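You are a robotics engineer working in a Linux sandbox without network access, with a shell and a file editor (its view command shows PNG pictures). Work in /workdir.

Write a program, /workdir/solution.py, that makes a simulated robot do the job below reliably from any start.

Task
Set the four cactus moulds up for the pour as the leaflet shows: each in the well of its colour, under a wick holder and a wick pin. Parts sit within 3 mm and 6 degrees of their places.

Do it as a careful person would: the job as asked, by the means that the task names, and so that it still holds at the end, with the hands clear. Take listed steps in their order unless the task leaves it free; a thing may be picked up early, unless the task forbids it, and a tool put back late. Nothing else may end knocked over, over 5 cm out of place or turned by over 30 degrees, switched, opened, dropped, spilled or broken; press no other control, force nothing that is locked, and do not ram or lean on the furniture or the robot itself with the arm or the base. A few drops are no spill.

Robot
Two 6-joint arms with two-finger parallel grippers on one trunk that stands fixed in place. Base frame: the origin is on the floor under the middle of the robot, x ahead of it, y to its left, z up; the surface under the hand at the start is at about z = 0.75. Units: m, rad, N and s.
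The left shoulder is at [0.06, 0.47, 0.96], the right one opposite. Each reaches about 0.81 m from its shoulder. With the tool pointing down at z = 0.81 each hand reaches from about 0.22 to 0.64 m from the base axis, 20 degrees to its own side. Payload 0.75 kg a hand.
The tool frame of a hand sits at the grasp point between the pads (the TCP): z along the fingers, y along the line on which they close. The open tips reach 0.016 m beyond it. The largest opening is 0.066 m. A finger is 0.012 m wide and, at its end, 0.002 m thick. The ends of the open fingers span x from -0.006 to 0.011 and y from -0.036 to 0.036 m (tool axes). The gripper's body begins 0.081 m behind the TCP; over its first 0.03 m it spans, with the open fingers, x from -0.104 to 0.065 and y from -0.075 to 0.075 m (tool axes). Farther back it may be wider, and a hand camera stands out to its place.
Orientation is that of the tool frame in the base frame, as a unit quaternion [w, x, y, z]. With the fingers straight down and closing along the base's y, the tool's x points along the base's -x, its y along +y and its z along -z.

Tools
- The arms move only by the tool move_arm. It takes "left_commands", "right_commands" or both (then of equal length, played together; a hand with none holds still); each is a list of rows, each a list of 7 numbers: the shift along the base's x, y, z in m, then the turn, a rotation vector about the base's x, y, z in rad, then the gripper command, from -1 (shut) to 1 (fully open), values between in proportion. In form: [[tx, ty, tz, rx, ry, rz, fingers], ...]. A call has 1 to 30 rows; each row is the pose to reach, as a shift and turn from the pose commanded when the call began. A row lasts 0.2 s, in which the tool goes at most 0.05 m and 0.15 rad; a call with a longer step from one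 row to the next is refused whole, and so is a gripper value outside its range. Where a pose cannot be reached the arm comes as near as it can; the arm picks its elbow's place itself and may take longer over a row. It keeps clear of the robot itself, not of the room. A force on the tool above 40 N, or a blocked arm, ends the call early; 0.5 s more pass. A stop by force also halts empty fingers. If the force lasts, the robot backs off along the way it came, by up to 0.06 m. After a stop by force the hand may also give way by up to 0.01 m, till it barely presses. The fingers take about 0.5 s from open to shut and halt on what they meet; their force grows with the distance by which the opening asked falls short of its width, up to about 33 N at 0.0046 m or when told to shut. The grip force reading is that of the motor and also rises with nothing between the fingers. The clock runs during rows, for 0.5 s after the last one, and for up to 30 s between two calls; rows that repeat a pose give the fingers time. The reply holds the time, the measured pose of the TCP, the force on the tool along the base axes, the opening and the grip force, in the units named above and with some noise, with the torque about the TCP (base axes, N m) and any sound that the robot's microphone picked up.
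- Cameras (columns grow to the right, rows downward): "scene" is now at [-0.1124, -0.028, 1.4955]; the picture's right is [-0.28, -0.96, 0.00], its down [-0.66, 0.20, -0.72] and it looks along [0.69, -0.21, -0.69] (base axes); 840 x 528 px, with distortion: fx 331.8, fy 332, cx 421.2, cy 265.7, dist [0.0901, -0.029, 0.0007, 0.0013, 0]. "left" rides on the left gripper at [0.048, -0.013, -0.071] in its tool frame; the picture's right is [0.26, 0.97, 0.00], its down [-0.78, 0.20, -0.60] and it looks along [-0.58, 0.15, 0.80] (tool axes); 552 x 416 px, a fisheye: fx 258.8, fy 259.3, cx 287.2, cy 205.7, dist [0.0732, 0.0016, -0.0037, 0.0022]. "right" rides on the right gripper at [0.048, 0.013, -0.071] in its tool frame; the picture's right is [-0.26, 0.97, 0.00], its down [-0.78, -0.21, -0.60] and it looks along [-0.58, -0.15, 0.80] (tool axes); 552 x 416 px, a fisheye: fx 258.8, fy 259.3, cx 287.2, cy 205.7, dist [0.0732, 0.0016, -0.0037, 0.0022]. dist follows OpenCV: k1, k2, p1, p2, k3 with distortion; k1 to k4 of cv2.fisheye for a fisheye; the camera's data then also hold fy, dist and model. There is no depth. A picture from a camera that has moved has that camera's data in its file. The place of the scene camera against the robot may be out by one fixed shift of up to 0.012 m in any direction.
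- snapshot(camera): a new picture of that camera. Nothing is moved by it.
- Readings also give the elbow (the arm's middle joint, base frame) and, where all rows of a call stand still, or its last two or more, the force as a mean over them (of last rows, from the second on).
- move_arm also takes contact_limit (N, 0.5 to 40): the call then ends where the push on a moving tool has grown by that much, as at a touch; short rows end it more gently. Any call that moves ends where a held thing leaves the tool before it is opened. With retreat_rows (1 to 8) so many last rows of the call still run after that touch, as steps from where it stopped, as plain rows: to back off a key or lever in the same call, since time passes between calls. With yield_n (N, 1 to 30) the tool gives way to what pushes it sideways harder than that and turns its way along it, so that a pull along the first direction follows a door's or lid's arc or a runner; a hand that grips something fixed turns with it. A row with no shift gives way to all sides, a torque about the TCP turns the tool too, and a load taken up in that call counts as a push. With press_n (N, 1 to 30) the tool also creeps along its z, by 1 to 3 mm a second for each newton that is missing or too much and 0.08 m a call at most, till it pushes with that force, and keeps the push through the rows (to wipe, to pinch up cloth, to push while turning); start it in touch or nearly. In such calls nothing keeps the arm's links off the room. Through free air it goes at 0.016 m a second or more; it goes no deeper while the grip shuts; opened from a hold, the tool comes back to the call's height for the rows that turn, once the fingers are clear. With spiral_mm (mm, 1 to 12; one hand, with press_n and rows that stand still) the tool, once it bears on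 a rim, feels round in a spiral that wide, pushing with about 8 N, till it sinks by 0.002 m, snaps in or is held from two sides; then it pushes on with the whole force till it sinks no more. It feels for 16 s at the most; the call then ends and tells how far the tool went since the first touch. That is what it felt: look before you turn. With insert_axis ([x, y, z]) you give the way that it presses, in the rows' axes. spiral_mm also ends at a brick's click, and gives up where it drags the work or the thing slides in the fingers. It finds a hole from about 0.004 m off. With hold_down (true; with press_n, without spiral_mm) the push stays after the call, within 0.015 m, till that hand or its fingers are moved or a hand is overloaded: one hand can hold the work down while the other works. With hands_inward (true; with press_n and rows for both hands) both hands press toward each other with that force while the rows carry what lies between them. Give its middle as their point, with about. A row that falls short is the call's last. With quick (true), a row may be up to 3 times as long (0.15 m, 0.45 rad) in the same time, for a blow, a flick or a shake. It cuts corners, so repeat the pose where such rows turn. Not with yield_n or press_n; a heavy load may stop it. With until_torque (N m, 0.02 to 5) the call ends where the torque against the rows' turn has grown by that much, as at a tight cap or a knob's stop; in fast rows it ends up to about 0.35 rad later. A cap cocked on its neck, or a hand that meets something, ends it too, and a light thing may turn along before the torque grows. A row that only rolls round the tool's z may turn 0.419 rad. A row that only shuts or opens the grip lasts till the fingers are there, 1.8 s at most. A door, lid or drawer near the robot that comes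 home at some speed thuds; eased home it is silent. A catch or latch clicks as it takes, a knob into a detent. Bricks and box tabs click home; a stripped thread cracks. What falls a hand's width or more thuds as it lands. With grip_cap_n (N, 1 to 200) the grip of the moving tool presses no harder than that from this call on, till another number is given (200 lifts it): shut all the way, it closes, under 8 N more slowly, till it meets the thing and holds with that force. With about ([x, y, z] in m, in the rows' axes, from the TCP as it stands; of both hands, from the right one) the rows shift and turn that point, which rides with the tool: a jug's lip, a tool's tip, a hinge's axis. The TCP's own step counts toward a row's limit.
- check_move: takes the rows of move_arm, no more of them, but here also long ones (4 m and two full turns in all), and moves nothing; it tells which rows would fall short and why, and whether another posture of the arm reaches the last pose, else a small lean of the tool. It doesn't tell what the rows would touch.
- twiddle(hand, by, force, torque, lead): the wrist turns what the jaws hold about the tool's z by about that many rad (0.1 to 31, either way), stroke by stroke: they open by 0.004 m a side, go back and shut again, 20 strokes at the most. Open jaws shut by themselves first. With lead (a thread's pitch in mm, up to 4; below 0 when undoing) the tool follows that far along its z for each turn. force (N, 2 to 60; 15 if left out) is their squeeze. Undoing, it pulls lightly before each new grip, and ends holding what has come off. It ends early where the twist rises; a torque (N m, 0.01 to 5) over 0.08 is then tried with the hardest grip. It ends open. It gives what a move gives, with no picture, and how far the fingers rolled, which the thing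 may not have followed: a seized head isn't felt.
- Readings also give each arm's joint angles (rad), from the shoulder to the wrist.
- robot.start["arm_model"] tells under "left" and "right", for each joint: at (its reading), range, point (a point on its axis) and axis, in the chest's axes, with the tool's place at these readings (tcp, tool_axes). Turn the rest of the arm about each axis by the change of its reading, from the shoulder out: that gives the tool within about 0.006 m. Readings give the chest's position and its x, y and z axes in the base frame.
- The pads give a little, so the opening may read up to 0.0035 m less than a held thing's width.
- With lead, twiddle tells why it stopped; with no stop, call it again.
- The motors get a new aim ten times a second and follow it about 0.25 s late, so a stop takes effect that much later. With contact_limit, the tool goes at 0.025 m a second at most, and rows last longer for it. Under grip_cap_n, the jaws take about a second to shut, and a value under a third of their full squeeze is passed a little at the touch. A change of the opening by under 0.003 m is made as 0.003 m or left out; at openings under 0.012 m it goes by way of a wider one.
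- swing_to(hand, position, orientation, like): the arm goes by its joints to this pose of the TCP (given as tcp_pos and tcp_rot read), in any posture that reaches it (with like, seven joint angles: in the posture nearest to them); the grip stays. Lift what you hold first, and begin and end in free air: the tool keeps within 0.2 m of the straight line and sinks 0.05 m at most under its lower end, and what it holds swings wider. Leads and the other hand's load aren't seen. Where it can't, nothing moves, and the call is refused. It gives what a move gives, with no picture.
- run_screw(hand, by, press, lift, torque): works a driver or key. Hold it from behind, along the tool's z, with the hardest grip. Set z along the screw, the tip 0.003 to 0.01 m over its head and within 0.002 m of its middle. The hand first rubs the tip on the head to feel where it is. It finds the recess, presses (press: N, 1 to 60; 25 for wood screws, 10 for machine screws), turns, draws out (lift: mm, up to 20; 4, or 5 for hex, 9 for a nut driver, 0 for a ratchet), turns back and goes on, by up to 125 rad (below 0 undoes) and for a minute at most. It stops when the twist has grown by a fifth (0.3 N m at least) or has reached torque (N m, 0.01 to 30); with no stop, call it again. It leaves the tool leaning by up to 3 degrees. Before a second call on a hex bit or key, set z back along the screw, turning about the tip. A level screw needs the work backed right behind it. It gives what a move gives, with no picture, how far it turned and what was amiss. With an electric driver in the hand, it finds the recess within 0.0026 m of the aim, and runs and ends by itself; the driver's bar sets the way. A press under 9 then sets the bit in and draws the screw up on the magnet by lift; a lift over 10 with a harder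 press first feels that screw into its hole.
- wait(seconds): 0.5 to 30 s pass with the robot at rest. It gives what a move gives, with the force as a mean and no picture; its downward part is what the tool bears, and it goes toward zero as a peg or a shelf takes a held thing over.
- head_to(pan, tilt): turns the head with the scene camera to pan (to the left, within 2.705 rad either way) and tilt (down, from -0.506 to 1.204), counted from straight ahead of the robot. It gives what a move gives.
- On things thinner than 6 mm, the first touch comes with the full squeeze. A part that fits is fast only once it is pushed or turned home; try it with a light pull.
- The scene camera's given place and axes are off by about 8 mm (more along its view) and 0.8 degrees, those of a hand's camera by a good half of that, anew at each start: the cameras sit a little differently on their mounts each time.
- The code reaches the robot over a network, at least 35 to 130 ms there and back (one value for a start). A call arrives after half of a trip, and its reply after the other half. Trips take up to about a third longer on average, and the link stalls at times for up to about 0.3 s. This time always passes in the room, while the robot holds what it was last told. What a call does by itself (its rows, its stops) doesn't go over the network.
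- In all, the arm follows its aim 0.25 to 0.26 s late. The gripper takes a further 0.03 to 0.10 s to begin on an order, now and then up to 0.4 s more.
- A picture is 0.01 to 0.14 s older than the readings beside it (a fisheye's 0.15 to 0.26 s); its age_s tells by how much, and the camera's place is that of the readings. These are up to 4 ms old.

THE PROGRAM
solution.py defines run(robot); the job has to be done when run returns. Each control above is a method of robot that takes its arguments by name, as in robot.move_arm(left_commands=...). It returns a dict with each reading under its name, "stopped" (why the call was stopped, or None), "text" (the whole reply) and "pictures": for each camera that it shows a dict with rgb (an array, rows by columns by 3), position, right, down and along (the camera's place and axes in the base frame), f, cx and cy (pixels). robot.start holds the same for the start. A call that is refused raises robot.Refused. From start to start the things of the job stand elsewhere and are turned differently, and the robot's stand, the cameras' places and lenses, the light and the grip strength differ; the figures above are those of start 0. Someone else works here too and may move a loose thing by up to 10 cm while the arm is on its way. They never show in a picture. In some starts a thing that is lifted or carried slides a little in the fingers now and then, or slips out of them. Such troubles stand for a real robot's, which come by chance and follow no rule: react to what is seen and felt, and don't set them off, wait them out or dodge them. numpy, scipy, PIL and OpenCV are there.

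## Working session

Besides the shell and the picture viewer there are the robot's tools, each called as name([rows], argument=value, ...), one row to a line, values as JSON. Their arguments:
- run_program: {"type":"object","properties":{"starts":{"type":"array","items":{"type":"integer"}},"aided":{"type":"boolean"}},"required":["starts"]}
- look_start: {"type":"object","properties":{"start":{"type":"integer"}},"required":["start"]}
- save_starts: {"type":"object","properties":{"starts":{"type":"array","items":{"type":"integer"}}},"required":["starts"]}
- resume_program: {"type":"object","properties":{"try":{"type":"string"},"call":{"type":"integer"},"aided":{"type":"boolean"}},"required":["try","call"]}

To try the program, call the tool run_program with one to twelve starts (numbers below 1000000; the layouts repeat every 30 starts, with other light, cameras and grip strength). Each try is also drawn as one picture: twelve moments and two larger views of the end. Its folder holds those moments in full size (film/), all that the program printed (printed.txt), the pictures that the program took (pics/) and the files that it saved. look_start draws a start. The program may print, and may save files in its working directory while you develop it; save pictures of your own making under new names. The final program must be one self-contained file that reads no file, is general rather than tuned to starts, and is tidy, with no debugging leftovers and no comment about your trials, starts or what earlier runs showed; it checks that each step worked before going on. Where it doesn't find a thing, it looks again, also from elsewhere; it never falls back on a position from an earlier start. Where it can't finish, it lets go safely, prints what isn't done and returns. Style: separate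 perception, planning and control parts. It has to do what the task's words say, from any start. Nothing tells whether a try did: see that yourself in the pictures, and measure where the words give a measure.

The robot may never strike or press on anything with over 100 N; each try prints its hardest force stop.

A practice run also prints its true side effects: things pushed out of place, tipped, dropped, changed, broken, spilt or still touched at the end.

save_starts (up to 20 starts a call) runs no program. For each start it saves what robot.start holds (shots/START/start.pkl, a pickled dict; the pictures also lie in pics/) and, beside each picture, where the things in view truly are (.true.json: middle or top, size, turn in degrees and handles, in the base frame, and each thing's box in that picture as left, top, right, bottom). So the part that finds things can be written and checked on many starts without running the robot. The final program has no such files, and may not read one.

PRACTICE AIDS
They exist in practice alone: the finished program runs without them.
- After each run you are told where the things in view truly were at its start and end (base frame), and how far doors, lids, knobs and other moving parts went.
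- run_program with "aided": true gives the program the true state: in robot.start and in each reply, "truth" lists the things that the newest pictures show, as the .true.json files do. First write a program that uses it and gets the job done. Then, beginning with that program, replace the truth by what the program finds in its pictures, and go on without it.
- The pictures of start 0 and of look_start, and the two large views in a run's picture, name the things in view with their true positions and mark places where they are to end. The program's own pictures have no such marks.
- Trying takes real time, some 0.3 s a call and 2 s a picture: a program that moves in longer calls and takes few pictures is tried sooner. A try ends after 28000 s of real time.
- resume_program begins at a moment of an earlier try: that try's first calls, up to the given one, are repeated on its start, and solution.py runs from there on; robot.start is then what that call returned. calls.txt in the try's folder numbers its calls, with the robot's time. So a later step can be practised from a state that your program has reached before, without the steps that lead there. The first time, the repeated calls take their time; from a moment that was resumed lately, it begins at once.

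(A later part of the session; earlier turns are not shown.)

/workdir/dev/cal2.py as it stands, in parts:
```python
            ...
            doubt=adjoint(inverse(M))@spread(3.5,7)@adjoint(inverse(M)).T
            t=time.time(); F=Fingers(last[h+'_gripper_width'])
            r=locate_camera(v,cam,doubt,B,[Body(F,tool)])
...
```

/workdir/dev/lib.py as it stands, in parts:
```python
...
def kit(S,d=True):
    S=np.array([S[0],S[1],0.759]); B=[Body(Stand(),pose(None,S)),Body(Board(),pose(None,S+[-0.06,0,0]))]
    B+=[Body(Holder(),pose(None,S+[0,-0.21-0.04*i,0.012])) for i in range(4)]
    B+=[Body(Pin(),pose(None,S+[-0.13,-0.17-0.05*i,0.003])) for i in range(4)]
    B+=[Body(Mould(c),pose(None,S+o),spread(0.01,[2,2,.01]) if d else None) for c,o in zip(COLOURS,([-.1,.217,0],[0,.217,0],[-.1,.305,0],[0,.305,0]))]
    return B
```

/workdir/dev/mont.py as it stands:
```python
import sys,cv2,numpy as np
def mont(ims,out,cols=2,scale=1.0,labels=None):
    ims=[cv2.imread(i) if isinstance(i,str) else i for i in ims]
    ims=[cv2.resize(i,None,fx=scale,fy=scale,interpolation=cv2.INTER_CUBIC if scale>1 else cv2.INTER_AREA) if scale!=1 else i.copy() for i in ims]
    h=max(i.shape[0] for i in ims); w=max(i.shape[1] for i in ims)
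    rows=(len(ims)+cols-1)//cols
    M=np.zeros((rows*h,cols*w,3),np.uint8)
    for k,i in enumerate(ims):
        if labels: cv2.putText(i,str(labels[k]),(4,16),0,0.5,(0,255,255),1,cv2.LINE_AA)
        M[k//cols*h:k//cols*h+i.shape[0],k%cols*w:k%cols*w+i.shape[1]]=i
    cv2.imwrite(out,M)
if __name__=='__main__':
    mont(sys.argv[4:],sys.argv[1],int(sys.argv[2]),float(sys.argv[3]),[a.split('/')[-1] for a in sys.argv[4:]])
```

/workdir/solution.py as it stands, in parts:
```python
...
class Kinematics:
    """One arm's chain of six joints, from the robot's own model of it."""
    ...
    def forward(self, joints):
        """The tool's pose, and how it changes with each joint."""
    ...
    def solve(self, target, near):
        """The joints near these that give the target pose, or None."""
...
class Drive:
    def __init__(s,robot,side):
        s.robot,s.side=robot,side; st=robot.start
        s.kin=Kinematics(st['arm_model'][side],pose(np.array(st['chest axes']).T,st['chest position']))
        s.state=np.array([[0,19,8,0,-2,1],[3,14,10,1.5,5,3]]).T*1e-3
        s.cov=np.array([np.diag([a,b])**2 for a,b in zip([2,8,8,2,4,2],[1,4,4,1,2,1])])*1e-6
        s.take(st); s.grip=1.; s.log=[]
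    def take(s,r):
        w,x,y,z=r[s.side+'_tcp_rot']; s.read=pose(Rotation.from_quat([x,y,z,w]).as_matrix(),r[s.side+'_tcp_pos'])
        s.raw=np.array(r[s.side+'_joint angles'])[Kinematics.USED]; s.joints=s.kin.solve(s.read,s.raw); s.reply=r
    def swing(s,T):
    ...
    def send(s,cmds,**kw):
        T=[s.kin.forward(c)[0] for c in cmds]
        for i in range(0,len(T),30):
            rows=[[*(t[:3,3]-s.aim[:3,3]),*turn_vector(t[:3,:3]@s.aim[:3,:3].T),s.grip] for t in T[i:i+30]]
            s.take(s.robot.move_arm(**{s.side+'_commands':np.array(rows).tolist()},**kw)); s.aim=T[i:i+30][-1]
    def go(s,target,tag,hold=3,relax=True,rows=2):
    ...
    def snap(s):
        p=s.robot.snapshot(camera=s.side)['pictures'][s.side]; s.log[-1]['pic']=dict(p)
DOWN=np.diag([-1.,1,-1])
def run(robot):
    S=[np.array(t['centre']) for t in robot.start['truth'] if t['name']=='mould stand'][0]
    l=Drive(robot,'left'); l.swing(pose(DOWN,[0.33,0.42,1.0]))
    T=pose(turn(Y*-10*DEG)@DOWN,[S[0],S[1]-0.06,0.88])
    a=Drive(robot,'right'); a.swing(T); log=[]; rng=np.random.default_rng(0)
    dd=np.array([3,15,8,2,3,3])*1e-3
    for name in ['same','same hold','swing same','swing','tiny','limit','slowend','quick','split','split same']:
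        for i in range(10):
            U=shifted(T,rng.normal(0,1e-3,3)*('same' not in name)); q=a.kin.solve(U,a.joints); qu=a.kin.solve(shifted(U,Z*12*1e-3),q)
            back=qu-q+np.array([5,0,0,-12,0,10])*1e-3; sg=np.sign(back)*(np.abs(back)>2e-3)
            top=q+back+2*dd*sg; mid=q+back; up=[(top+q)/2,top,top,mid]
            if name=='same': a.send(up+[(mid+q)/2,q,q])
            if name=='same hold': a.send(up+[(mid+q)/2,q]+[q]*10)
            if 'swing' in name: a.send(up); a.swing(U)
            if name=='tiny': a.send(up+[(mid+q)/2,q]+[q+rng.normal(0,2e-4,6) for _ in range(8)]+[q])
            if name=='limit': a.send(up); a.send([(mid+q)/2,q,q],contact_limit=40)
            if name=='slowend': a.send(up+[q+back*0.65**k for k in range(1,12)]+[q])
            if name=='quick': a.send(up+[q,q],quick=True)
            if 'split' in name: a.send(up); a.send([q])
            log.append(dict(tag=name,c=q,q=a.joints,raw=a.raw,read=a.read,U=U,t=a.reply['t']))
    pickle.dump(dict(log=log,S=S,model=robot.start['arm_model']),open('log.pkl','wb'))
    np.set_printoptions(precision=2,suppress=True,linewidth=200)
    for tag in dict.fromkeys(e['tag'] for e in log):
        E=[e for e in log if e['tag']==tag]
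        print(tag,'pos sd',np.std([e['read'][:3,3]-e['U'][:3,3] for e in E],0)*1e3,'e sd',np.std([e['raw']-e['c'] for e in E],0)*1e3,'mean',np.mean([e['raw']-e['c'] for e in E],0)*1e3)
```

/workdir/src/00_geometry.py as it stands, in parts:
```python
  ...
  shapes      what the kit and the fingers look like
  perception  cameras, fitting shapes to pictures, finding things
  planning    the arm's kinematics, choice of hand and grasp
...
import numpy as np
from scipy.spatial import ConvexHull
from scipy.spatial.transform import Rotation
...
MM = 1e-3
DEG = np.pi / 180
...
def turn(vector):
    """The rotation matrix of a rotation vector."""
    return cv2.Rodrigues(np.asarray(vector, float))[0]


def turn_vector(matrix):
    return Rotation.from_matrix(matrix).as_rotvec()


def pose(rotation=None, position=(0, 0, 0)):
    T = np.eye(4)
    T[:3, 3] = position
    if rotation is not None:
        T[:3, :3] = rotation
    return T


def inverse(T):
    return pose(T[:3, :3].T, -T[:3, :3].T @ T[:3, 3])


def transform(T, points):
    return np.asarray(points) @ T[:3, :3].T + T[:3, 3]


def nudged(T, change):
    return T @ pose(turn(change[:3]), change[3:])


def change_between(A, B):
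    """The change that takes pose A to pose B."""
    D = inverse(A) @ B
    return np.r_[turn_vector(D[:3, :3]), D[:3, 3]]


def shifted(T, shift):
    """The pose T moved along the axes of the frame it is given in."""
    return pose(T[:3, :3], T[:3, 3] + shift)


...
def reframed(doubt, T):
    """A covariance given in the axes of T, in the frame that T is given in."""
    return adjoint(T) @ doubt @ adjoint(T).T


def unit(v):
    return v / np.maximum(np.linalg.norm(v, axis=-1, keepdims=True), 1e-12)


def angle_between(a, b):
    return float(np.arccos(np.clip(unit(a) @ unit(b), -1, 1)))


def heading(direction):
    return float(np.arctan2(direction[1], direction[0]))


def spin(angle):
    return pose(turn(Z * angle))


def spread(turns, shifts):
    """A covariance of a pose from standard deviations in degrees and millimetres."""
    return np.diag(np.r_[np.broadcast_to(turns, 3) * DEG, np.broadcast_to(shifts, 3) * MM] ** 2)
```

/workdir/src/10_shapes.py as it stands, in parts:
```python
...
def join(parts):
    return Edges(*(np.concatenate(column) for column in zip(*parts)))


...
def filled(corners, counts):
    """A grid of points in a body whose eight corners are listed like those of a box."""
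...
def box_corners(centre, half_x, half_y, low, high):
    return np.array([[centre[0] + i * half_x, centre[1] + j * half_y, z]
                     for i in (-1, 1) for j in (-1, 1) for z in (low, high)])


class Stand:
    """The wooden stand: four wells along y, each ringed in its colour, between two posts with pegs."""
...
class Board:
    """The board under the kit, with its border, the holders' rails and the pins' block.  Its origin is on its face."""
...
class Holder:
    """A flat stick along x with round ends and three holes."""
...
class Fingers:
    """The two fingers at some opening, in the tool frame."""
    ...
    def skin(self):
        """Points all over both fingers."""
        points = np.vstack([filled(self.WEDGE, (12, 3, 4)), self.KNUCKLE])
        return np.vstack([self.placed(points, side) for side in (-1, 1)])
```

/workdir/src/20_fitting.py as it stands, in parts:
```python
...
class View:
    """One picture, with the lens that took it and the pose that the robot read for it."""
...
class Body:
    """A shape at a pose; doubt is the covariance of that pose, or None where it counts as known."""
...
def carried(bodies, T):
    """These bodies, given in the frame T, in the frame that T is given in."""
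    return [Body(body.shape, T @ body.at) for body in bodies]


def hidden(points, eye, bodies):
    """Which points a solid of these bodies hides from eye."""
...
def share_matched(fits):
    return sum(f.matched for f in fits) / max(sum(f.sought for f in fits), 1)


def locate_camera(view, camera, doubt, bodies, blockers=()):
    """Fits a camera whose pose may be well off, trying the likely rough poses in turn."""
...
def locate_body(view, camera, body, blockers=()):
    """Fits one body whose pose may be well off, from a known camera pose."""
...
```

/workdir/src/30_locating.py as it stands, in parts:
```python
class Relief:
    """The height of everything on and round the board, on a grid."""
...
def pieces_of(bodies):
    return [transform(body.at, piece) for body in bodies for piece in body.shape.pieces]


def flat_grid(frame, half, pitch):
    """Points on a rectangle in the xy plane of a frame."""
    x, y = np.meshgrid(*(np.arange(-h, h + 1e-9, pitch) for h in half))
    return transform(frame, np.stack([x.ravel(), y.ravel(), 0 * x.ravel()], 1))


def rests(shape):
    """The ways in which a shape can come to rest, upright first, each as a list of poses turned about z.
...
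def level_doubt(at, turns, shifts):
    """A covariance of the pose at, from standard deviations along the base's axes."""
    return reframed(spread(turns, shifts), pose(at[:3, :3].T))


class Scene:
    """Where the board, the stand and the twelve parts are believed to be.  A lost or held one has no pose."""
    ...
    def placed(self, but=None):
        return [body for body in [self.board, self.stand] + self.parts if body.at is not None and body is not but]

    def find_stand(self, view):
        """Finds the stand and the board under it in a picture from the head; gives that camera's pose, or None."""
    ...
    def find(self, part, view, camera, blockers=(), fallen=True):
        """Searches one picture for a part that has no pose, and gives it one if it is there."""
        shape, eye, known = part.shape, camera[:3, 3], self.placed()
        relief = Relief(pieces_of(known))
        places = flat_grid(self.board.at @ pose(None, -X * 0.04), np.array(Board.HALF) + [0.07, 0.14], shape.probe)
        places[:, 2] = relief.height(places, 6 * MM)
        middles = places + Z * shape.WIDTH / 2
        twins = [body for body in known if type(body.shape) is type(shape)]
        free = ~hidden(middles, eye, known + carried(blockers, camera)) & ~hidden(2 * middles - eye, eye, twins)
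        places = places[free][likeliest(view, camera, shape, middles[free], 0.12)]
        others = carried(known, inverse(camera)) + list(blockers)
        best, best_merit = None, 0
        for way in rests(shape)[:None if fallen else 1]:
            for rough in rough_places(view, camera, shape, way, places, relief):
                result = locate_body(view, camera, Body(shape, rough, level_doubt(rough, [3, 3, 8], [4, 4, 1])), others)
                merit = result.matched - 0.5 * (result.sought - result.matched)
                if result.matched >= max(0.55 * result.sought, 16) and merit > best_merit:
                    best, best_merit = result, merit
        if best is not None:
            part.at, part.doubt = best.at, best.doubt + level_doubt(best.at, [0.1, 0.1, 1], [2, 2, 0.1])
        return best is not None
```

```bash
cd /workdir; python3 - <<'E'
s=open('src/30_locating.py').read()
s=s.replace('''                if result.matched >= max(0.55 * result.sought, 16) and merit > best_merit:
''','''                taken = hidden(2 * transform(result.at, shape.middle[None]) - eye, eye, twins)[0]
                if result.matched >= max(0.55 * result.sought, 16) and merit > best_merit and not taken:
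''')
open('src/30_locating.py','w').write(s)
s=open('src/00_geometry.py').read()
s=s.replace("from scipy.spatial import ConvexHull","from scipy.linalg import block_diag\nfrom scipy.spatial import ConvexHull")
open('src/00_geometry.py','w').write(s)
E
cat > src/35_eyes.py <<'E'


class Calibration:
    """Takes an arm's readings to the true poses of its tool and camera.

    A Kalman filter learns from every picture an offset of each joint, a shift of the whole arm,
    and a small slack of the tool that holds only near the present posture.
    """
    OFFSETS, SHIFT, SLACK = np.array([20, 25, 30, 55, 40, 55]) * 1e-3, np.array([15, 15, 6]) * MM, spread(0.25, 0.9)

    def __init__(self, kinematics, mount):
        self.kinematics, self.mount = kinematics, mount
        self.state = np.zeros(15)
        self.doubt = block_diag(np.diag(self.OFFSETS ** 2), np.diag(self.SHIFT ** 2), self.SLACK)

    def model(self, joints):
        """The tool's true pose, and how it changes with the state."""
        T, jacobian = self.kinematics.forward(joints + self.state[:6])
        slope = np.hstack([jacobian, np.vstack([np.zeros((3, 3)), T[:3, :3].T]), np.eye(6)])
        return nudged(shifted(T, self.state[6:9]), self.state[9:]), slope

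    def tool(self, joints):
        return self.model(joints)[0]

    def tool_doubt(self, joints):
        slope = self.model(joints)[1]
        return slope @ self.doubt @ slope.T

    def camera(self, joints):
        return self.tool(joints) @ self.mount, reframed(self.tool_doubt(joints), inverse(self.mount))

    def nominal(self, tools):
        return pose(None, -self.state[6:9]) @ tools @ inverse(nudged(np.eye(4), self.state[9:]))

    def postures(self, tools):
        joints, stretch = self.kinematics.postures(self.nominal(tools))
        return joints - self.state[:6], stretch

    def joints(self, tool, near):
        """The readings at which the tool truly has this pose, or None."""
        joints = self.kinematics.solve(self.nominal(tool), near + self.state[:6])
        return None if joints is None else joints - self.state[:6]

    def moved(self, change):
        keep = np.r_[np.ones(9), np.full(6, np.exp(-np.linalg.norm(change) / 0.5))]
        self.state *= keep
        self.doubt *= np.outer(keep, keep)
        self.loosen((1 - keep[-1] ** 2) * self.SLACK + spread(0.03, 0.12))

    def loosen(self, doubt):
        self.doubt[9:, 9:] += doubt

    def learn(self, joints, camera, doubt):
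        """Takes in the camera's pose and covariance after a fit that had this filter as its prior."""
        for _ in range(3):
            tool, slope = self.model(joints)
            gain = self.doubt @ slope.T @ np.linalg.inv(slope @ self.doubt @ slope.T)
            self.state += gain @ change_between(tool, camera @ inverse(self.mount))
        self.doubt -= gain @ (slope @ self.doubt @ slope.T - reframed(doubt, self.mount)) @ gain.T
        self.loosen(spread(0.05, 0.15))


# a picture, the camera's pose, what rides before that camera, and the share of each body's edges that matched
Sight = namedtuple("Sight", "view camera riders shares")


class Eyes:
    """Takes pictures, and keeps the scene, the arms' calibrations and the held part's pose true to them."""

    def __init__(self, robot, scene):
        self.robot, self.scene = robot, scene

    def picture(self, camera):
        return View(self.robot.snapshot(camera=camera)["pictures"][camera])

    def find_mount(self, arm, view):
        """Finds how the camera sits on the hand, from where the fingers show.  Tells whether it could."""
        result = locate_camera(view, arm.calibration.mount, spread(0.35, 4), [Body(Fingers(arm.width), np.eye(4))])
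        if share_matched(result.bodies) < 0.6:
            return False
        arm.calibration.mount = result.camera
        return True

    def look(self, arm, view=None):
        """A look with a hand's camera; None if the picture doesn't show where that camera is."""
        view = view or self.picture(arm.side)
        calibration, bodies = arm.calibration, self.scene.placed()
        fingers = Body(Fingers(arm.width), inverse(calibration.mount))
        riders = [fingers] + carried([arm.load] if arm.load else [], fingers.at)
        camera, doubt = calibration.camera(arm.joints)
        result = fit(view, camera, doubt, bodies, riders)
        if share_matched(result.bodies) < 0.68:
            extra = spread(0.7, 3)
            wide = locate_camera(view, camera, doubt + extra, bodies, riders)
            if share_matched(wide.bodies) > share_matched(result.bodies) + 0.05:
                calibration.loosen(reframed(extra, calibration.mount))
                result = fit(view, camera, doubt + extra, bodies, riders, {"camera": wide.camera}, (2.5, 1.5, 1.5))
        if share_matched(result.bodies) < 0.45 or sum(one.matched for one in result.bodies) < 60:
            return None
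        calibration.learn(arm.joints, result.camera, result.doubt)
        shares = {}
        for body, one in zip(bodies, result.bodies):
            if one.sought >= 12:
                shares[body] = one.matched / one.sought
                if body.doubt is not None and shares[body] > 0.5:
                    body.at, body.doubt = one.at, one.doubt + level_doubt(one.at, [0.01, 0.01, 0.2], [0.3, 0.3, 0.01])
        if arm.load:
            shares[arm.load] = self.follow_load(arm, view, result.camera, fingers)
        return Sight(view, result.camera, riders, shares)

    def follow_load(self, arm, view, camera, fingers):
        """Measures how the held part sits between the fingers, and gives the share of its edges that matched."""
        load, mount = arm.load, arm.calibration.mount
        blockers = [fingers] + carried(self.scene.placed(), inverse(camera))
        pinch = inverse(load.at) @ pose(None, Fingers.TIP - Z * 5 * MM)
        steady = Body(load.shape, load.at, load.doubt + reframed(spread([0.5, 1.2, 0.5], [0.5, 0.2, 0.5]), pinch))
        result = fit(view, mount, None, [steady], blockers).bodies[0]
        if share_matched([result]) < 0.7:
            slid = Body(load.shape, load.at, load.doubt + reframed(spread([2, 10, 3], [4, 0.7, 4]), pinch))
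            wide = locate_body(view, mount, slid, blockers)
            result = wide if wide.matched > result.matched + 0.1 * result.sought else result
        if share_matched([result]) > 0.45:
            load.at, load.doubt = result.at, result.doubt
        return share_matched([result])
E
cat > src/45_planning.py <<'E'


DOWN = np.diag([-1.0, 1.0, -1.0])
HAND = np.vstack([filled(box_corners((-19.5 * MM, 0), 84.5 * MM, 75 * MM, -111 * MM, -81 * MM), (10, 9, 2)),
                  filled(box_corners((-19.5 * MM, 0), 84.5 * MM, 75 * MM, -190 * MM, -150 * MM), (2, 9, 2)),
                  filled(box_corners((50 * MM, 0), 15 * MM, 28 * MM, -85 * MM, -65 * MM), (2, 4, 2))])
TRUNK = [box_corners((0, 0), 0.19, 0.62, TABLE, 0.835)] + [box_corners((0.06, y), 0.11, 0.11, TABLE, 1.0) for y in (-0.47, 0.47)]
CLUTTER = [box_corners((0.42, 0), 0.275, 0.9, 0, 0.1), box_corners((0.55, 0), 0.2, 0.9, 0, 0.5)]    # behind the board

# pinch: height of the grasp on the part; sinks: how far the fingertips may pass it; entry: height over its seat at
# which it first meets it; gap: height over its seat at which it is let go; play: how well it has to be lined up
Handling = namedtuple("Handling", "pinch sinks entry gap play")
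HANDLING = {Mould: Handling(30 * MM, (9 * MM,), 14.4 * MM, 0.7 * MM, 1.2 * MM),
            Holder: Handling(2.5 * MM, (5.3 * MM, 1.8 * MM), 11 * MM, 2 * MM, 0.9 * MM),
            Pin: Handling(52 * MM, (5.5 * MM,), 44 * MM, 2 * MM, 0.8 * MM)}
APPROACH_ROOM, RELEASE_ROOM = 15 * MM, 7 * MM       # how much wider than the part the fingers open


def room(scene, but=None):
    """The relief of all that a hand has to keep clear of."""
    return Relief(pieces_of(scene.placed(but)) + TRUNK + [transform(scene.board.at, piece) for piece in CLUTTER])


def lift_needed(relief, tools, width, margin=0.0, load=None):
    """How far each tool pose has to rise for the hand, and what it holds, to be clear by margin."""
    depths = [relief.depth(tools, Fingers(width).skin(), 2 * MM + margin), relief.depth(tools, HAND, 12 * MM + margin) + 8 * MM]
    if load:
        depths.append(relief.depth(tools, np.vstack(pieces_of([load])), 2 * MM + margin))
    return np.max(depths, 0) + margin


def strain(arm, tools, relief, width):
    """How awkward each tool pose is for this arm; infinite where it is out of reach or not clear."""
    joints, stretch = arm.calibration.postures(tools)
    raised = arm.calibration.postures(pose(None, Z * 0.09) @ tools)[1]
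    limits = arm.calibration.kinematics.limits
    possible = np.all((joints > limits[:, 0] + 0.15) & (joints < limits[:, 1] - 0.15), 1) & (np.maximum(stretch, raised) < 0.975)
    possible &= (joints[:, 2] < 2.7) & (np.abs(joints[:, 3]) < 1.7) & (joints[:, 4] > 0.3) & (tools[:, 2, 2] < -0.5)
    if possible.any():
        possible[possible] = lift_needed(relief, tools[possible], width) <= 0
    lean = np.arctan2(-tools[:, 2, 0], -tools[:, 2, 2])
    cost = ((lean - 8 * DEG) / (25 * DEG)) ** 2 + (joints[:, 3] / 1.2) ** 2 + (joints[:, 5] / 4) ** 2
    cost += (np.maximum(stretch - 0.88, 0) / 0.08) ** 2 + (np.maximum(0.7 - joints[:, 4], 0) / 0.4) ** 2
    return np.where(possible, cost, np.inf)


def upright(at):
    return at[2, 2] > np.cos(25 * DEG)


def turns(shape, at):
    """Turns about its own axis that a part at this pose may as well be thought to have."""
    if abs(at[2, 2]) > 0.7 or isinstance(shape, Holder):
        return np.array([spin(2 * np.pi * k / shape.SYMMETRY) for k in range(shape.SYMMETRY)])
    level = np.arctan2(at[2, 1], at[2, 0])
    return np.array([spin(level), spin(level + np.pi)])


def holds(shape, fallen):
    """Tool poses in the part's frame, and a cost for each.  The tool leans about the line on which it closes."""
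    handling, poses, costs = HANDLING[type(shape)], [], []
    for lean in (np.arange(-180, 180, 7.5) if fallen else np.array([0, 8, 16, 24, 30, 35, 40])) * DEG:
        for rank, sink in enumerate(handling.sinks):
            R, depth = turn(-Y * lean) @ DOWN, sink
            if isinstance(shape, Holder):
                depth = (sink - Fingers.TIP_HALF_WIDTH * abs(np.sin(lean))) / np.cos(lean)
            elif isinstance(shape, Pin):
                depth = sink - 2.5 * MM * abs(np.sin(2 * lean))
            if depth > -1 * MM and (abs(lean) < 41 * DEG or not isinstance(shape, Holder)):
                poses.append(pose(R, Z * handling.pinch - R @ (Fingers.TIP - Z * depth)))
                costs.append(0.7 * rank)
    return np.array(poses), np.array(costs)


def free_places(scene, shape, relief, ways):
    """Poses on the board, well clear of other things, at which a part can be put down for a while."""
    spots = flat_grid(scene.board.at, np.array(Board.HALF) - 50 * MM, 32 * MM)
    places = np.array([shifted(rest, spot) for way in ways for rest in way[::max(1, len(way) // 8)] for spot in spots])
    points = np.vstack(shape.pieces)
    clear = relief.depth(places, points, 22 * MM) < 1 * MM
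    inside = np.abs(transform(inverse(scene.board.at), points @ places[:, :3, :3].transpose(0, 2, 1) + places[:, None, :3, 3]))
    return places[clear & np.all(inside[..., :2] < np.array(Board.HALF) - 15 * MM, (1, 2))]


# grasp: the tool's pose in the part's frame; stop: where to put the part down for another grasp, or None
Leg = namedtuple("Leg", "arm grasp stop")


def plan_leg(scene, arms, part, goal):
    """The first leg of the easiest way to bring a part to the goal pose, or None."""
    shape, relief, fallen = part.shape, room(scene, part), not upright(part.at)
    grasps, grasp_costs = holds(shape, fallen)
    gap = pose(None, Z * HANDLING[type(shape)].gap)

    def rated(at, width):
        """Per arm and hold: the strain of the best turn of a part at this pose, and that turn."""
        options = turns(shape, at)
        tools = (at @ options[:, None] @ grasps).reshape(-1, 4, 4)
        costs = np.array([strain(arm, tools, relief, width).reshape(len(options), -1) for arm in arms])
        return costs.min(1) + grasp_costs, options[costs.argmin(1)]

    wide = min(shape.WIDTH + APPROACH_ROOM, Fingers.WIDEST)
    first, options = rated(part.at, wide)
    stops, costs = [None], [rated(gap @ goal, shape.WIDTH + RELEASE_ROOM)[0]]
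    if (first + costs[0]).min() > 4.5:
        ways = rests(shape)[isinstance(shape, Pin):2 if fallen else 1]
        for stop in free_places(scene, shape, relief, ways) if ways else []:
            detour = sum(np.linalg.norm(stop[:3, 3] - end[:3, 3]) for end in (part.at, goal))
            stops.append(stop)
            costs.append(rated(stop, wide)[0] + 1.5 + detour)
    costs = np.array(costs)
    between = (costs[:, None] + costs).min((2, 3))
    onward = np.r_[0, between[1:, 0]]
    onward = np.minimum(onward, (between + onward).min(1))
    total = first + costs + onward[:, None, None]
    stop, arm, hold = np.unravel_index(total.argmin(), total.shape)
    return Leg(arms[arm], options[arm, hold] @ grasps[hold], stops[stop]) if np.isfinite(total.min()) else None


def plan_placing(scene, arm, places):
    """The place, and the turn of the held part there, that suit the hold the arm has; or None."""
    shape, relief = arm.load.shape, room(scene)
    options = [(at, option) for at in places for option in turns(shape, at)]
    gap = pose(None, Z * (HANDLING[type(shape)].gap + 2 * MM))
    tools = np.array([gap @ at @ option @ inverse(arm.load.at) for at, option in options]).reshape(-1, 4, 4)
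    costs = strain(arm, tools, relief, shape.WIDTH + RELEASE_ROOM)
    return options[costs.argmin()] if np.isfinite(costs).any() else None


def plan_view(scene, arm, point, distance):
    """A tool pose from which the hand's camera sees this point well, and its strain."""
    aim = arm.calibration.mount[:3, 3] + distance * unit(np.array([-0.25, 0, 1]))
    rotations = [turn(Z * angle * DEG) @ turn(-Y * lean * DEG) @ DOWN for angle in range(-90, 91, 15) for lean in range(0, 50, 8)]
    tools = np.array([pose(R, point - R @ aim) for R in rotations])
    costs = strain(arm, pose(None, -Z * 0.04) @ tools, room(scene), Fingers.WIDEST)
    return tools[costs.argmin()], costs.min()


def plan_route(scene, arm, goal):
    """Three runs of tool poses to the goal: straight up, across over everything, and straight down."""
    calibration, start = arm.calibration, arm.tool
    end = calibration.postures(goal[None])[0][0]
    shares = np.linspace(0, 1, 41)
    tools = np.array([pose(calibration.tool(arm.joints + share * (end - arm.joints))[:3, :3],
                           start[:3, 3] + share * (goal - start)[:3, 3]) for share in shares])
    margin = 14 * MM + 1.5 * np.sqrt(np.linalg.eigvalsh(calibration.tool_doubt(end)[3:, 3:])[-1])
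    lift = lift_needed(room(scene), tools, arm.width, margin, arm.load)
    height = np.max(tools[:, 2, 3] + lift, where=lift > 0, initial=0)
    tools[:, 2, 3] = np.linspace(max(start[2, 3], height), max(goal[2, 3], height), len(tools))
    return [tools[0]], list(tools), [goal]
E
cat > src/50_control.py <<'E'


# ============================================================================= control

class Mishap(Exception):
    """A step didn't go as it should."""


class Load(Body):
    """A held part, at its pose in the tool frame."""

    def __init__(self, part, at, doubt):
        super().__init__(part.shape, at, doubt)
        self.part = part


class Arm:
    """Drives one soft arm so that its tool truly comes to the pose asked.

    A joint comes to rest at its command plus a sag, less its friction against the way it last went.
    Both are added to the commands beforehand, and the sag is learnt anew from each free move.
    """
    SAG = np.array([0, 19, 8, 0, 2, 1]) * 1e-3
    FRICTION = np.array([2.5, 14.5, 6.5, 3, 3, 4]) * 1e-3
    GRIP = 15                                   # newtons
    ROW = {False: (25 * MM, 0.08), True: (4 * MM, 0.03)}    # the longest row of a brisk and of a gentle move

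    def __init__(self, robot, side):
        self.robot, self.side = robot, side
        start = robot.start
        self.kinematics = Kinematics(start["arm_model"][side], pose(np.array(start["chest axes"]).T, start["chest position"]))
        self.aim = self.read_pose(start)
        self.calibration = Calibration(self.kinematics, inverse(self.aim) @ View(start["pictures"][side]).read)
        self.sag, self.drag = self.SAG.copy(), np.zeros(6)
        self.joints, self.fingers, self.load = self.kinematics.home, 1.0, None
        self.take(start)

    @property
    def tool(self):
        return self.calibration.tool(self.joints)

    def read_pose(self, reply):
        w, x, y, z = reply[self.side + "_tcp_rot"]
        return pose(Rotation.from_quat([x, y, z, w]).as_matrix(), reply[self.side + "_tcp_pos"])

    def take(self, reply):
        rough = np.array(reply[self.side + "_joint angles"])[Kinematics.USED]
        joints = self.kinematics.solve(self.read_pose(reply), rough)
        joints = rough if joints is None else joints
        self.calibration.moved(joints - self.joints)
        self.joints, self.width = joints, reply[self.side + "_gripper_width"]

    def send(self, aims, **options):
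        """Plays commanded poses, a row each."""
        for first in range(0, len(aims), 30):
            some = aims[first:first + 30]
            rows = [[*(T - self.aim)[:3, 3], *turn_vector(T[:3, :3] @ self.aim[:3, :3].T), self.fingers] for T in some]
            reply = self.robot.move_arm(**{self.side + "_commands": np.array(rows).tolist()}, **options)
            self.take(reply)
            self.aim = some[-1]
            if reply["stopped"]:
                self.aim = self.kinematics.forward(self.joints - self.sag + self.FRICTION * self.drag)[0]
                raise Mishap(f"the {self.side} arm stopped: {reply['stopped']}")

    def follow(self, tools, gently=False, free=True):
        """Takes the tool through these true poses.  free: it is not expected to touch anything."""
        tools = [self.tool] + list(tools)
        changes = np.array([change_between(A, B) for A, B in zip(tools, tools[1:])])
        step, angle = self.ROW[gently]
        lengths = np.maximum(np.linalg.norm(changes[:, 3:], axis=1) / step, np.linalg.norm(changes[:, :3], axis=1) / angle) + 1e-6
        ends = np.cumsum(lengths)
        count = int(1.25 * ends[-1]) + 2
        joints, aims = self.joints, []
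        for share in np.arange(1, count + 1) / count:
            done = ends[-1] * (share - 0.6 * np.sin(2 * np.pi * share) / (2 * np.pi))
            k = min(np.searchsorted(ends, done), len(ends) - 1)
            before, joints = joints, self.calibration.joints(nudged(tools[k], changes[k] * (1 + (done - ends[k]) / lengths[k])), joints)
            if joints is None:
                raise Mishap(f"a pose is out of the {self.side} arm's reach")
            self.drag += (np.sign(joints - before) - self.drag) * (1 - np.exp(-np.abs(joints - before) / 3e-3))
            aims.append(self.kinematics.forward(joints - self.sag + self.FRICTION * self.drag)[0])
        self.send(self.evened(aims) + aims[-1:] * 2, **({"contact_limit": 30} if gently else {}))
        if free:
            self.sag += 0.7 * np.clip(self.joints - joints, -0.03, 0.03)

    def evened(self, aims):
        """These commanded poses, with more put in where a step would be too long for a row."""
        rows = []
        for A, B in zip([self.aim] + aims, aims):
            change = change_between(A, B)
            count = int(max(np.linalg.norm(change[3:]) / 0.045, np.linalg.norm(change[:3]) / 0.135)) + 1
            rows += [nudged(A, change * (k + 1) / count) for k in range(count)]
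        return rows

    def move(self, tool, gently=False, free=True):
        self.follow([tool], gently, free)

    def open(self, width):
        self.fingers = float(np.clip(2 * width / Fingers.WIDEST - 1, -1, 1))
        self.send([self.aim] * 3)

    def shut(self):
        self.fingers = -1.0
        self.send([self.aim] * 6, grip_cap_n=self.GRIP)

    def swing(self, aim):
        """Swings through free air to a pose as the robot reads it; this also makes the commanded pose known."""
        x, y, z, w = Rotation.from_matrix(aim[:3, :3]).as_quat()
        self.take(self.robot.swing_to(hand=self.side, position=aim[:3, 3].tolist(), orientation=[w, x, y, z]))
        self.aim = aim
E
cat > src/60_job.py <<'E'


# ============================================================================= the job

Seat = namedtuple("Seat", "kind colour")
SEATS = ([Seat(Mould, colour) for colour in COLOURS]
         + [Seat(kind, colour) for kind in (Holder, Pin) for colour in COLOURS[::-1]])


def misfit(shape, at, goal):
    """How far a part at this pose is from the goal pose: sideways at its worst hole or tip, upward, and in tilt."""
    points = np.array([[x, 0, 0] for x, _ in getattr(shape, "HOLES", [(0, 0)])], float)
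    offsets = min((transform(at, points * sign) - transform(goal, points) for sign in (1, -1)), key=np.linalg.norm)
    return np.linalg.norm(offsets[:, :2], axis=1).max(), offsets[:, 2].mean(), angle_between(at[:3, 2], goal[:3, 2])


class Job:
    def __init__(self, robot):
        self.robot, self.scene = robot, Scene()
        self.eyes = Eyes(robot, self.scene)
        self.arms = [Arm(robot, side) for side in ("left", "right")]
        self.busy = None

    # ---- where things belong

    def seat_pose(self, seat):
        well = self.scene.stand.at @ pose(None, Y * Stand.WELL_Y[seat.colour])
        if seat.kind is Mould:
            return shifted(well, Z * Stand.WELL_FLOOR)
        if seat.kind is Holder:
            return shifted(well, Z * Stand.POST_TOP)
        holder = self.occupant(Seat(Holder, seat.colour))
        middle = well[:2, 3] if holder is None else holder.at[:2, 3]
        return pose(well[:3, :3], [*middle, well[2, 3] + Stand.POST_TOP + Holder.HEIGHT - Pin.SHAFT])

    def suited(self, seat):
        return [part for part in self.scene.parts if isinstance(part.shape, seat.kind)
                and (seat.kind is not Mould or part.shape.colour == seat.colour)]

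    def occupant(self, seat):
        goal = self.seat_pose(seat)
        for part in self.suited(seat):
            if part.at is not None:
                sideways, upward, tilt = misfit(part.shape, part.at, goal)
                if sideways < 2.8 * MM and abs(upward) < 2.2 * MM and tilt < 5.5 * DEG:
                    return part
        return None

    # ---- getting about

    def park_pose(self, arm):
        return pose(DOWN, [0.3, np.copysign(0.52, arm.kinematics.shoulder[1]), 1.03])

    def use(self, arm):
        """Makes room for this arm."""
        if self.busy not in (None, arm):
            self.park(self.busy)
        self.busy = arm

    def park(self, arm):
        self.travel(arm, self.park_pose(arm))
        arm.swing(self.park_pose(arm))
        self.busy = None

    def travel(self, arm, goal):
        for run in plan_route(self.scene, arm, goal):
            if len(run) > 1 or np.linalg.norm((run[0] - arm.tool)[:3, 3]) > 4 * MM:
                arm.follow(run)

    def look(self, arm):
        sight = self.eyes.look(arm) or self.eyes.look(arm)
        if sight is None:
            raise Mishap(f"the {arm.side} camera doesn't show the kit where it should be")
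        return sight

    # ---- getting ready

    def prepare(self):
        for arm in self.arms:
            arm.swing(self.park_pose(arm))
        self.robot.head_to(pan=-0.15, tilt=0.95)
        view = self.eyes.picture("scene")
        camera = self.scene.find_stand(view)
        for part in self.scene.parts:
            self.scene.find(part, view, camera, fallen=False)
        for arm in self.arms[::-1]:
            self.calibrate(arm)

    def calibrate(self, arm):
        self.use(arm)
        side = np.sign(arm.kinematics.shoulder[1])
        for x, y in ((-0.06, 0.16), (-0.1, 0.1), (-0.03, 0.22)):
            tool, cost = plan_view(self.scene, arm, transform(self.scene.stand.at, [x, side * y, 0.02]), 0.22)
            self.travel(arm, tool)
            view = self.eyes.picture(arm.side)
            if self.eyes.find_mount(arm, view) and self.eyes.look(arm, view):
                return
        raise Mishap("no calibration")

    # ---- one leg

    def confirm(self, arm, part):
        sight = self.look(arm)
        if sight.shares.get(part, 0) < 0.5:
            part.at = None
            self.scene.find(part, sight.view, sight.camera, sight.riders)
            raise Mishap("a part isn't where it was")

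    def pick(self, arm, part, grasp):
        shape = part.shape
        self.travel(arm, shifted(part.at @ grasp, Z * 45 * MM))
        arm.open(shape.WIDTH + APPROACH_ROOM)
        self.confirm(arm, part)
        arm.move(shifted(part.at @ grasp, Z * 17 * MM))
        self.confirm(arm, part)
        for _ in range(3):
            arm.move(part.at @ grasp, gently=True)
            self.look(arm)
            error = change_between(arm.tool, part.at @ grasp)
            if np.abs(error[3:]).max() < 1.3 * MM:
                break
            arm.move(shifted(part.at @ grasp, Z * 8 * MM))
        arm.shut()
        if abs(arm.width - shape.WIDTH) > 5 * MM:
            raise Mishap("the grasp missed")
        at = inverse(arm.tool) @ part.at
        at[1, 3] -= transform(at, Z * HANDLING[type(shape)].pinch)[1]
        arm.load, part.at = Load(part, at, spread(1.5, 1)), None
        arm.move(shifted(arm.tool, Z * (HANDLING[type(shape)].entry + 12 * MM)), gently=True, free=False)
        self.look(arm)

    def place(self, arm, where, option, entry):
        load = arm.load
        shape, handling = load.shape, HANDLING[type(load.shape)]

        def tool_at(height):
            return shifted(where() @ option, Z * height) @ inverse(load.at)

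        def error():
            return misfit(shape, arm.tool @ load.at, where())

        self.travel(arm, tool_at(entry + 22 * MM))
        for _ in range(6):
            self.look(arm)
            arm.move(tool_at(entry + 9 * MM), gently=True)
            self.look(arm)
            if entry:
                arm.move(tool_at(entry + 2.5 * MM), gently=True)
                self.look(arm)
            if not entry or error()[0] < handling.play:
                engaged = max(entry - 12 * MM, handling.gap)
                arm.move(tool_at(engaged), gently=True, free=False)
                if error()[1] < engaged + 3 * MM:
                    break
            arm.move(tool_at(entry + 16 * MM), gently=True, free=False)
        else:
            raise Mishap("a part doesn't go in")
        if engaged > handling.gap:
            arm.move(tool_at(handling.gap), gently=True, free=False)
        self.look(arm)
        arm.open(shape.WIDTH + RELEASE_ROOM)
        part, arm.load = load.part, None
        part.at, part.doubt = where() @ option, spread(2, 1.5)
        arm.move(shifted(arm.tool, Z * 30 * MM), gently=True)
        self.confirm(arm, part)

    def advance(self, seat):
        """Brings a part one leg nearer to this seat."""
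        goal = self.seat_pose(seat)
        taken = [self.occupant(other) for other in SEATS]
        loose = [part for part in self.suited(seat) if part not in taken and part.at is not None]
        part = min(loose, key=lambda part: np.linalg.norm((part.at - goal)[:3, 3]))
        leg = plan_leg(self.scene, self.arms, part, goal)
        self.use(leg.arm)
        self.pick(leg.arm, part, leg.grasp)
        _, option = plan_placing(self.scene, leg.arm, [goal if leg.stop is None else leg.stop])
        if leg.stop is None:
            self.place(leg.arm, lambda: self.seat_pose(seat), option, HANDLING[seat.kind].entry)
        else:
            self.place(leg.arm, lambda: leg.stop, option, 0)

    def work(self):
        self.prepare()
        for seat in SEATS:
            for _ in range(4):
                if self.occupant(seat) is None:
                    self.advance(seat)
        self.park(self.busy)


def run(robot):
    Job(robot).work()
E
cat > dev/hook.py <<'E'


# ---- development hook
import pickle, time, traceback
_LOG = []
_run = run


class _Spy:
    def __init__(self, robot):
        self._robot, self.start, self.Refused, self.n, self.truth = robot, robot.start, robot.Refused, 0, None

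    def __getattr__(self, name):
        f = getattr(self._robot, name)

        def call(**kw):
            r = f(**kw)
            self.n += 1
            e = {k: v for k, v in r.items() if k not in ("pictures", "arm_model")}
            if name == "snapshot":
                e["pic"] = {k: v for k, v in r["pictures"][kw["camera"]].items() if k != "rgb"}
            _LOG.append(dict(ev="call", n=self.n, name=name, kw=kw, reply=e))
            return r
        return call


def _state(b):
    return None if b is None else (None if b.at is None else b.at.copy(), None if b.doubt is None else b.doubt.copy())


def _wrap(cls, name, before=None, after=None):
    f = getattr(cls, name)

    def g(self, *a, **k):
        e = dict(ev=name, n0=_SPY.n)
        if before:
            e.update(before(self, *a, **k))
        _LOG.append(e)
        t = time.process_time()
        try:
            r = f(self, *a, **k)
        except Exception as x:
            e["error"] = repr(x)
            raise
        finally:
            e["n"], e["cpu"] = _SPY.n, time.process_time() - t
        if after:
            e.update(after(self, r, *a, **k))
        return r
    setattr(cls, name, g)


def _all(scene):
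    return [scene.board, scene.stand] + scene.parts


def _pre_look(self, arm, *a, **k):
    c = arm.calibration
    return dict(side=arm.side, joints=arm.joints.copy(), width=arm.width, mount=c.mount.copy(), prior=c.camera(arm.joints), bodies0=[_state(b) for b in _all(self.scene)],
                load0=_state(arm.load), held=_all(self.scene).index(arm.load.part) if arm.load else None)


def _post_look(self, r, arm, *a, **k):
    B = _all(self.scene)
    return dict(camera=r and r.camera, tool=arm.tool, bodies=[_state(b) for b in B], load=_state(arm.load), cal=arm.calibration.state.copy(),
                shares=r and {(B.index(b) if b in B else "load"): s for b, s in r.shares.items()})


_wrap(Eyes, "look", _pre_look, _post_look)
_wrap(Arm, "follow", lambda s, tools, gently=False, free=True: dict(side=s.side, start=s.tool, target=list(tools)[-1], gently=gently, free=free, q0=s.joints.copy()),
      lambda s, r, *a, **k: dict(tool=s.tool, sag=s.sag.copy(), drag=s.drag.copy(), q=s.joints.copy()))
_wrap(Job, "pick", lambda s, arm, part, grasp: dict(side=arm.side, part=_all(s.scene).index(part), at=part.at.copy(), grasp=grasp))
_wrap(Job, "place", lambda s, arm, where, *a, **k: dict(side=arm.side, goal=where()))
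_wrap(Job, "advance", lambda s, seat: dict(seat=(seat.kind.__name__, seat.colour)))
_wrap(Scene, "find", lambda s, part, *a, **k: dict(part=_all(s).index(part)), lambda s, r, part, *a, **k: dict(found=r, at=_state(part)))
_wrap(Eyes, "find_mount", None, lambda s, r, arm, view: dict(ok=r, mount=arm.calibration.mount))
_mishap_init = Mishap.__init__


def _noted(self, *a):
    _LOG.append(dict(ev="mishap", n=_SPY.n, text=a[0]))
    _mishap_init(self, *a)


Mishap.__init__ = _noted


def run(robot):
    global _SPY
    _SPY = _Spy(robot)
    _LOG.append(dict(ev="start", truth=robot.start.get("truth"), model=robot.start["arm_model"]))
    t = time.process_time()
    try:
        _run(_SPY)
    except Exception:
        print(traceback.format_exc()[-900:])
    print("calls", _SPY.n, "cpu %.0f" % (time.process_time() - t), "mishaps", [(e["n"], e["text"][:60]) for e in _LOG if e["ev"] == "mishap"])
    pickle.dump(_LOG, open("log.pkl", "wb"))
E
cat > dev/build.sh <<'E'
#!/bin/bash
cd /workdir; cat src/*.py "$@" > solution.py; python3 -c "import ast;ast.parse(open('solution.py').read())"; wc -l solution.py
E
chmod +x dev/build.sh; dev/build.sh dev/hook.py
cat > dev/t3.py <<'E'
exec(open('/workdir/dev/lib.py').read())
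class R: pass
for s in (0,1,2,3,4,6,10,17,22,27,28):
    r=R(); r.start=pickle.load(open(f'shots/{s}/start.pkl','rb'))
    T=json.load(open(f'shots/{s}/pics/000_scene.true.json')); T=T if isinstance(T,list) else T['things']
    S=[t['centre'] for t in T if t['name']=='mould stand'][0]
    j=Job(r); sc=j.scene; B=kit(S)
    sc.stand.at,sc.board.at=B[0].at,B[1].at
    for p,b in zip(sc.holders+sc.pins+list(sc.moulds.values()),B[2:]): p.at=b.at
    out=[]; t=time.time()
    for seat in SEATS:
        while j.occupant(seat) is None:
            goal=j.seat_pose(seat); taken=[j.occupant(o) for o in SEATS]
            part=min([p for p in j.suited(seat) if p not in taken],key=lambda part: np.linalg.norm((part.at - goal)[:3, 3]))
            leg=plan_leg(sc,j.arms,part,goal)
            if leg is None: out.append('NONE'); part.at=goal; break
            tool=part.at@leg.grasp; leg.arm.load=Load(part,inverse(leg.grasp),None); part.at=None
            at,opt=plan_placing(sc,leg.arm,[goal if leg.stop is None else leg.stop]); t2=at@opt@leg.grasp
            part.at=at; leg.arm.load=None
            out.append('%s%s%d/%d>%d%s'%(seat.kind.__name__[0]+seat.colour[:2],leg.arm.side[0].upper(),round(np.arccos(-tool[2,2])/DEG),heading(-tool[:3,0])/DEG,heading(-t2[:3,0])/DEG,'' if leg.stop is None else '@%d,%d'%tuple((at[:2,3]-S[:2])*1e3)))
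    print(s,S[:2],' '.join(out),'t %.1f'%(time.time()-t))
E
python3 dev/t3.py
```

```text
1583 solution.py
0 [0.415, -0.07] MpuR30/67>-45 MyeL8/-45>-67@-107,73 MyeR8/67>44 MblL16/-112>-45 MpiL8/-22>-45 HpiR8/0>80@-107,41 HpiL8/-100>0 HblR8/0>0 HyeR8/0>0 HpuR8/0>0 PpiR24/-75>59 PblR8/0>45 PyeR8/90>44 PpuR8/75>44 t 0.7
1 [0.465, -0.07] MpuR35/67>-22 MyeL8/-45>-67@-107,73 MyeR8/67>44 MblL24/67>-45 MpiL8/-22>-45 HpiR8/0>100@-107,41 HpiL16/-80>0 HblR16/0>0 HyeR8/0>0 HpuR8/0>0 PpiR30/-90>44 PblR16/-30>44 PyeR8/-15>44 PpuR8/-30>29 t 0.6
2 [0.415, -0.02] MpuL8/-90>-67@-107,41 MpuR8/67>44 MyeL24/67>-45 MblL8/-112>-45 MpiL8/-22>-45 HpiR8/0>80@-107,9 HpiL8/-100>0 HblR24/0>0 HyeR8/0>0 HpuR8/0>0 PpiR30/-75>59 PblR16/-15>59 PyeR8/0>45 PpuR8/90>44 t 0.6
3 [0.415, -0.12] MpuR16/67>-22 MyeR30/67>-45 MblL24/67>-45 MpiL16/0>-45 HpiR16/0>0 HblR8/0>0 HyeR8/0>0 HpuR8/0>0 PpiR16/-30>59 PblR8/90>44 PyeR8/75>44 PpuR0/14>29 t 0.2
4 [0.515, -0.22] MpuR16/45>0 MyeR24/45>-22 MblR24/67>0 MpiL16/-45>-45@-107,233 MpiR16/45>45 HpiR8/0>0 HblR8/0>0 HyeR8/0>0 HpuR8/0>0 PpiR8/14>45 PblR8/-15>29 PyeR8/14>29 PpuR8/-15>14 t 0.3
6 [0.515, -0.12] MpuR30/67>-45 MyeL16/-45>-67@-140,105 MyeR8/45>45 MblL8/-45>-45@-140,137 MblR16/67>44 MpiL24/0>-45 NONE HblR16/0>0 HyeR8/0>0 HpuR8/0>0 PpiR24/-75>44 PblR16/75>44 PyeR8/14>29 PpuR8/-15>29 t 0.7
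10 [0.465, -0.12] MpuR24/67>-22 MyeL8/-45>-67@-107,105 MyeR8/67>44 MblL8/-45>-67@-140,137 MblR8/67>44 MpiL16/-22>-45 HpiR8/0>119@-107,41 HpiL24/-60>0 HblR8/0>0 HyeR8/0>0 HpuR8/0>0 PpiR16/-30>44 PblR8/59>44 PyeR8/-30>29 PpuR8/-45>29 t 0.7
17 [0.465, -0.22] MpuR8/67>22 MyeR16/45>0 MblR24/67>0 MpiR35/44>-22 HpiR8/0>0 HblR8/0>0 HyeR8/0>0 HpuR8/0>0 PpiR8/-30>44 PblR8/-45>29 PyeR8/45>29 PpuR8/-59>15 t 0.2
22 [0.465, -0.02] MpuL8/-45>-67@-107,9 MpuR8/67>44 MyeL35/22>-22 MblL16/45>-45 MpiL8/-22>-45 HpiR8/0>100@-107,9 HpiL8/-80>0 HblR30/0>0 HyeR8/0>0 HpuR8/0>0 PpiR40/-90>59 PblR24/150>45 PyeR8/14>45 PpuR8/59>44 t 0.6
27 [0.465, -0.17] MpuR16/67>-22 MyeR24/45>-22 MblR30/67>-45 MpiL24/0>-45 HpiR8/0>0 HblR8/0>0 HyeR8/0>0 HpuR8/0>0 PpiR8/59>44 PblR8/-30>44 PyeR8/-45>29 PpuR8/45>29 t 0.2
28 [0.415, -0.17] MpuR8/67>22 MyeR16/45>0 MblR24/67>0 MpiL16/-22>-45 HpiR8/0>0 HblR8/0>0 HyeR8/0>0 HpuR8/0>0 PpiR8/90>44 PblR8/75>44 PyeR0/14>29 PpuR0/0>29 t 0.2
```

```bash
cd /workdir; python3 - <<'E'
s=open('src/45_planning.py').read()
a=s.index('HAND = '); b=s.index('TRUNK =')
s=s[:a]+'''HAND = np.vstack([filled(box_corners((-19.5 * MM, 0), 84.5 * MM, 75 * MM, -96 * MM, -81 * MM), (15, 13, 1)),
                  filled(box_corners((-19.5 * MM, 0), 84.5 * MM, 75 * MM, -171 * MM, -81 * MM), (2, 13, 7)),
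                  filled(box_corners((48 * MM, 0), 12 * MM, 25 * MM, -85 * MM, -68 * MM), (2, 5, 2))])
'''+s[b:]
s=s.replace("-96 * MM, -81 * MM), (15, 13, 1))","-81 * MM, -81 * MM), (15, 13, 1))")
s=s.replace("relief.depth(tools, HAND, 12 * MM + margin) + 8 * MM]","relief.depth(tools, HAND, 8 * MM + margin) + 5 * MM]")
open('src/45_planning.py','w').write(s)
E
python3 dev/t3.py | cut -c1-260; dev/build.sh dev/hook.py
```

```text
0 [0.415, -0.07] MpuR30/67>-45 MyeL8/-45>-67@-107,73 MyeR8/67>44 MblL16/-112>-45 MpiL8/-22>-45 HpiR8/0>80@-107,41 HpiL8/-100>0 HblR8/0>0 HyeR0/0>0 HpuR0/0>0 PpiR24/-75>59 PblR8/0>45 PyeR8/90>44 PpuR8/75>44 t 0.7
1 [0.465, -0.07] MpuR35/67>-22 MyeL8/-45>-67@-107,73 MyeR8/67>44 MblL24/67>-45 MpiL8/-22>-45 HpiR8/0>100@-107,41 HpiL16/-80>0 HblR16/0>0 HyeR8/0>0 HpuR8/0>0 PpiR30/-90>44 PblR16/-30>44 PyeR8/-15>44 PpuR8/-30>29 t 0.6
2 [0.415, -0.02] MpuL8/-90>-67@-107,41 MpuR8/67>44 MyeL24/67>-45 MblL8/-112>-45 MpiL8/-22>-45 HpiR8/0>80@-107,9 HpiL8/-100>0 HblR24/0>0 HyeR8/0>0 HpuR8/0>0 PpiR30/-75>59 PblR16/-15>59 PyeR8/0>45 PpuR8/90>44 t 0.6
3 [0.415, -0.12] MpuR16/67>-22 MyeR30/67>-45 MblL24/67>-45 MpiL16/0>-45 HpiR16/0>0 HblR0/0>0 HyeR0/0>0 HpuR0/0>0 PpiR16/-30>59 PblR8/90>44 PyeR8/75>44 PpuR0/14>29 t 0.2
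4 [0.515, -0.22] MpuR16/45>0 MyeR24/45>-22 MblR24/67>0 MpiL16/-45>-45@-107,233 MpiR16/45>45 HpiR8/0>0 HblR8/0>0 HyeR8/0>0 HpuR8/0>0 PpiR8/14>45 PblR8/-15>29 PyeR8/14>29 PpuR8/-15>14 t 0.3
6 [0.515, -0.12] MpuR30/67>-45 MyeL16/-45>-67@-140,105 MyeR8/45>45 MblL8/-45>-45@-140,137 MblR16/67>44 MpiL24/0>-45 NONE HblR16/0>0 HyeR8/0>0 HpuR8/0>0 PpiR24/-75>44 PblR16/75>44 PyeR8/14>29 PpuR8/-15>29 t 0.7
10 [0.465, -0.12] MpuR24/67>-22 MyeL8/-45>-67@-107,105 MyeR8/67>44 MblL8/-45>-67@-140,137 MblR8/67>44 MpiL16/-22>-45 HpiR8/0>119@-107,41 HpiL24/-60>0 HblR8/0>0 HyeR8/0>0 HpuR8/0>0 PpiR16/-30>44 PblR8/59>44 PyeR8/-30>29 PpuR8/-45>29 t 0.8
17 [0.465, -0.22] MpuR8/67>22 MyeR16/45>0 MblR24/67>0 MpiR35/44>-22 HpiR8/0>0 HblR8/0>0 HyeR8/0>0 HpuR8/0>0 PpiR8/-30>44 PblR8/-45>29 PyeR8/45>29 PpuR8/-59>15 t 0.2
22 [0.465, -0.02] MpuL8/-45>-67@-107,9 MpuR8/67>44 MyeL35/67>-22 MblL16/45>-45 MpiL8/-22>-45 HpiR8/0>100@-107,9 HpiL8/-80>0 HblR30/0>0 HyeR8/0>0 HpuR8/0>0 PpiR40/-90>59 PblR24/150>45 PyeR8/14>45 PpuR8/59>44 t 0.6
27 [0.465, -0.17] MpuR16/67>-22 MyeR24/45>-22 MblR30/67>-45 MpiL24/0>-45 HpiR8/0>0 HblR8/0>0 HyeR8/0>0 HpuR8/0>0 PpiR8/59>44 PblR8/-30>44 PyeR8/-45>29 PpuR8/45>29 t 0.2
28 [0.415, -0.17] MpuR8/67>22 MyeR16/45>0 MblR24/67>0 MpiL16/-22>-45 HpiR8/0>0 HblR0/0>0 HyeR0/0>0 HpuR0/0>0 PpiR8/90>44 PblR8/75>44 PyeR0/14>29 PpuR0/0>29 t 0.2
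1583 solution.py
```

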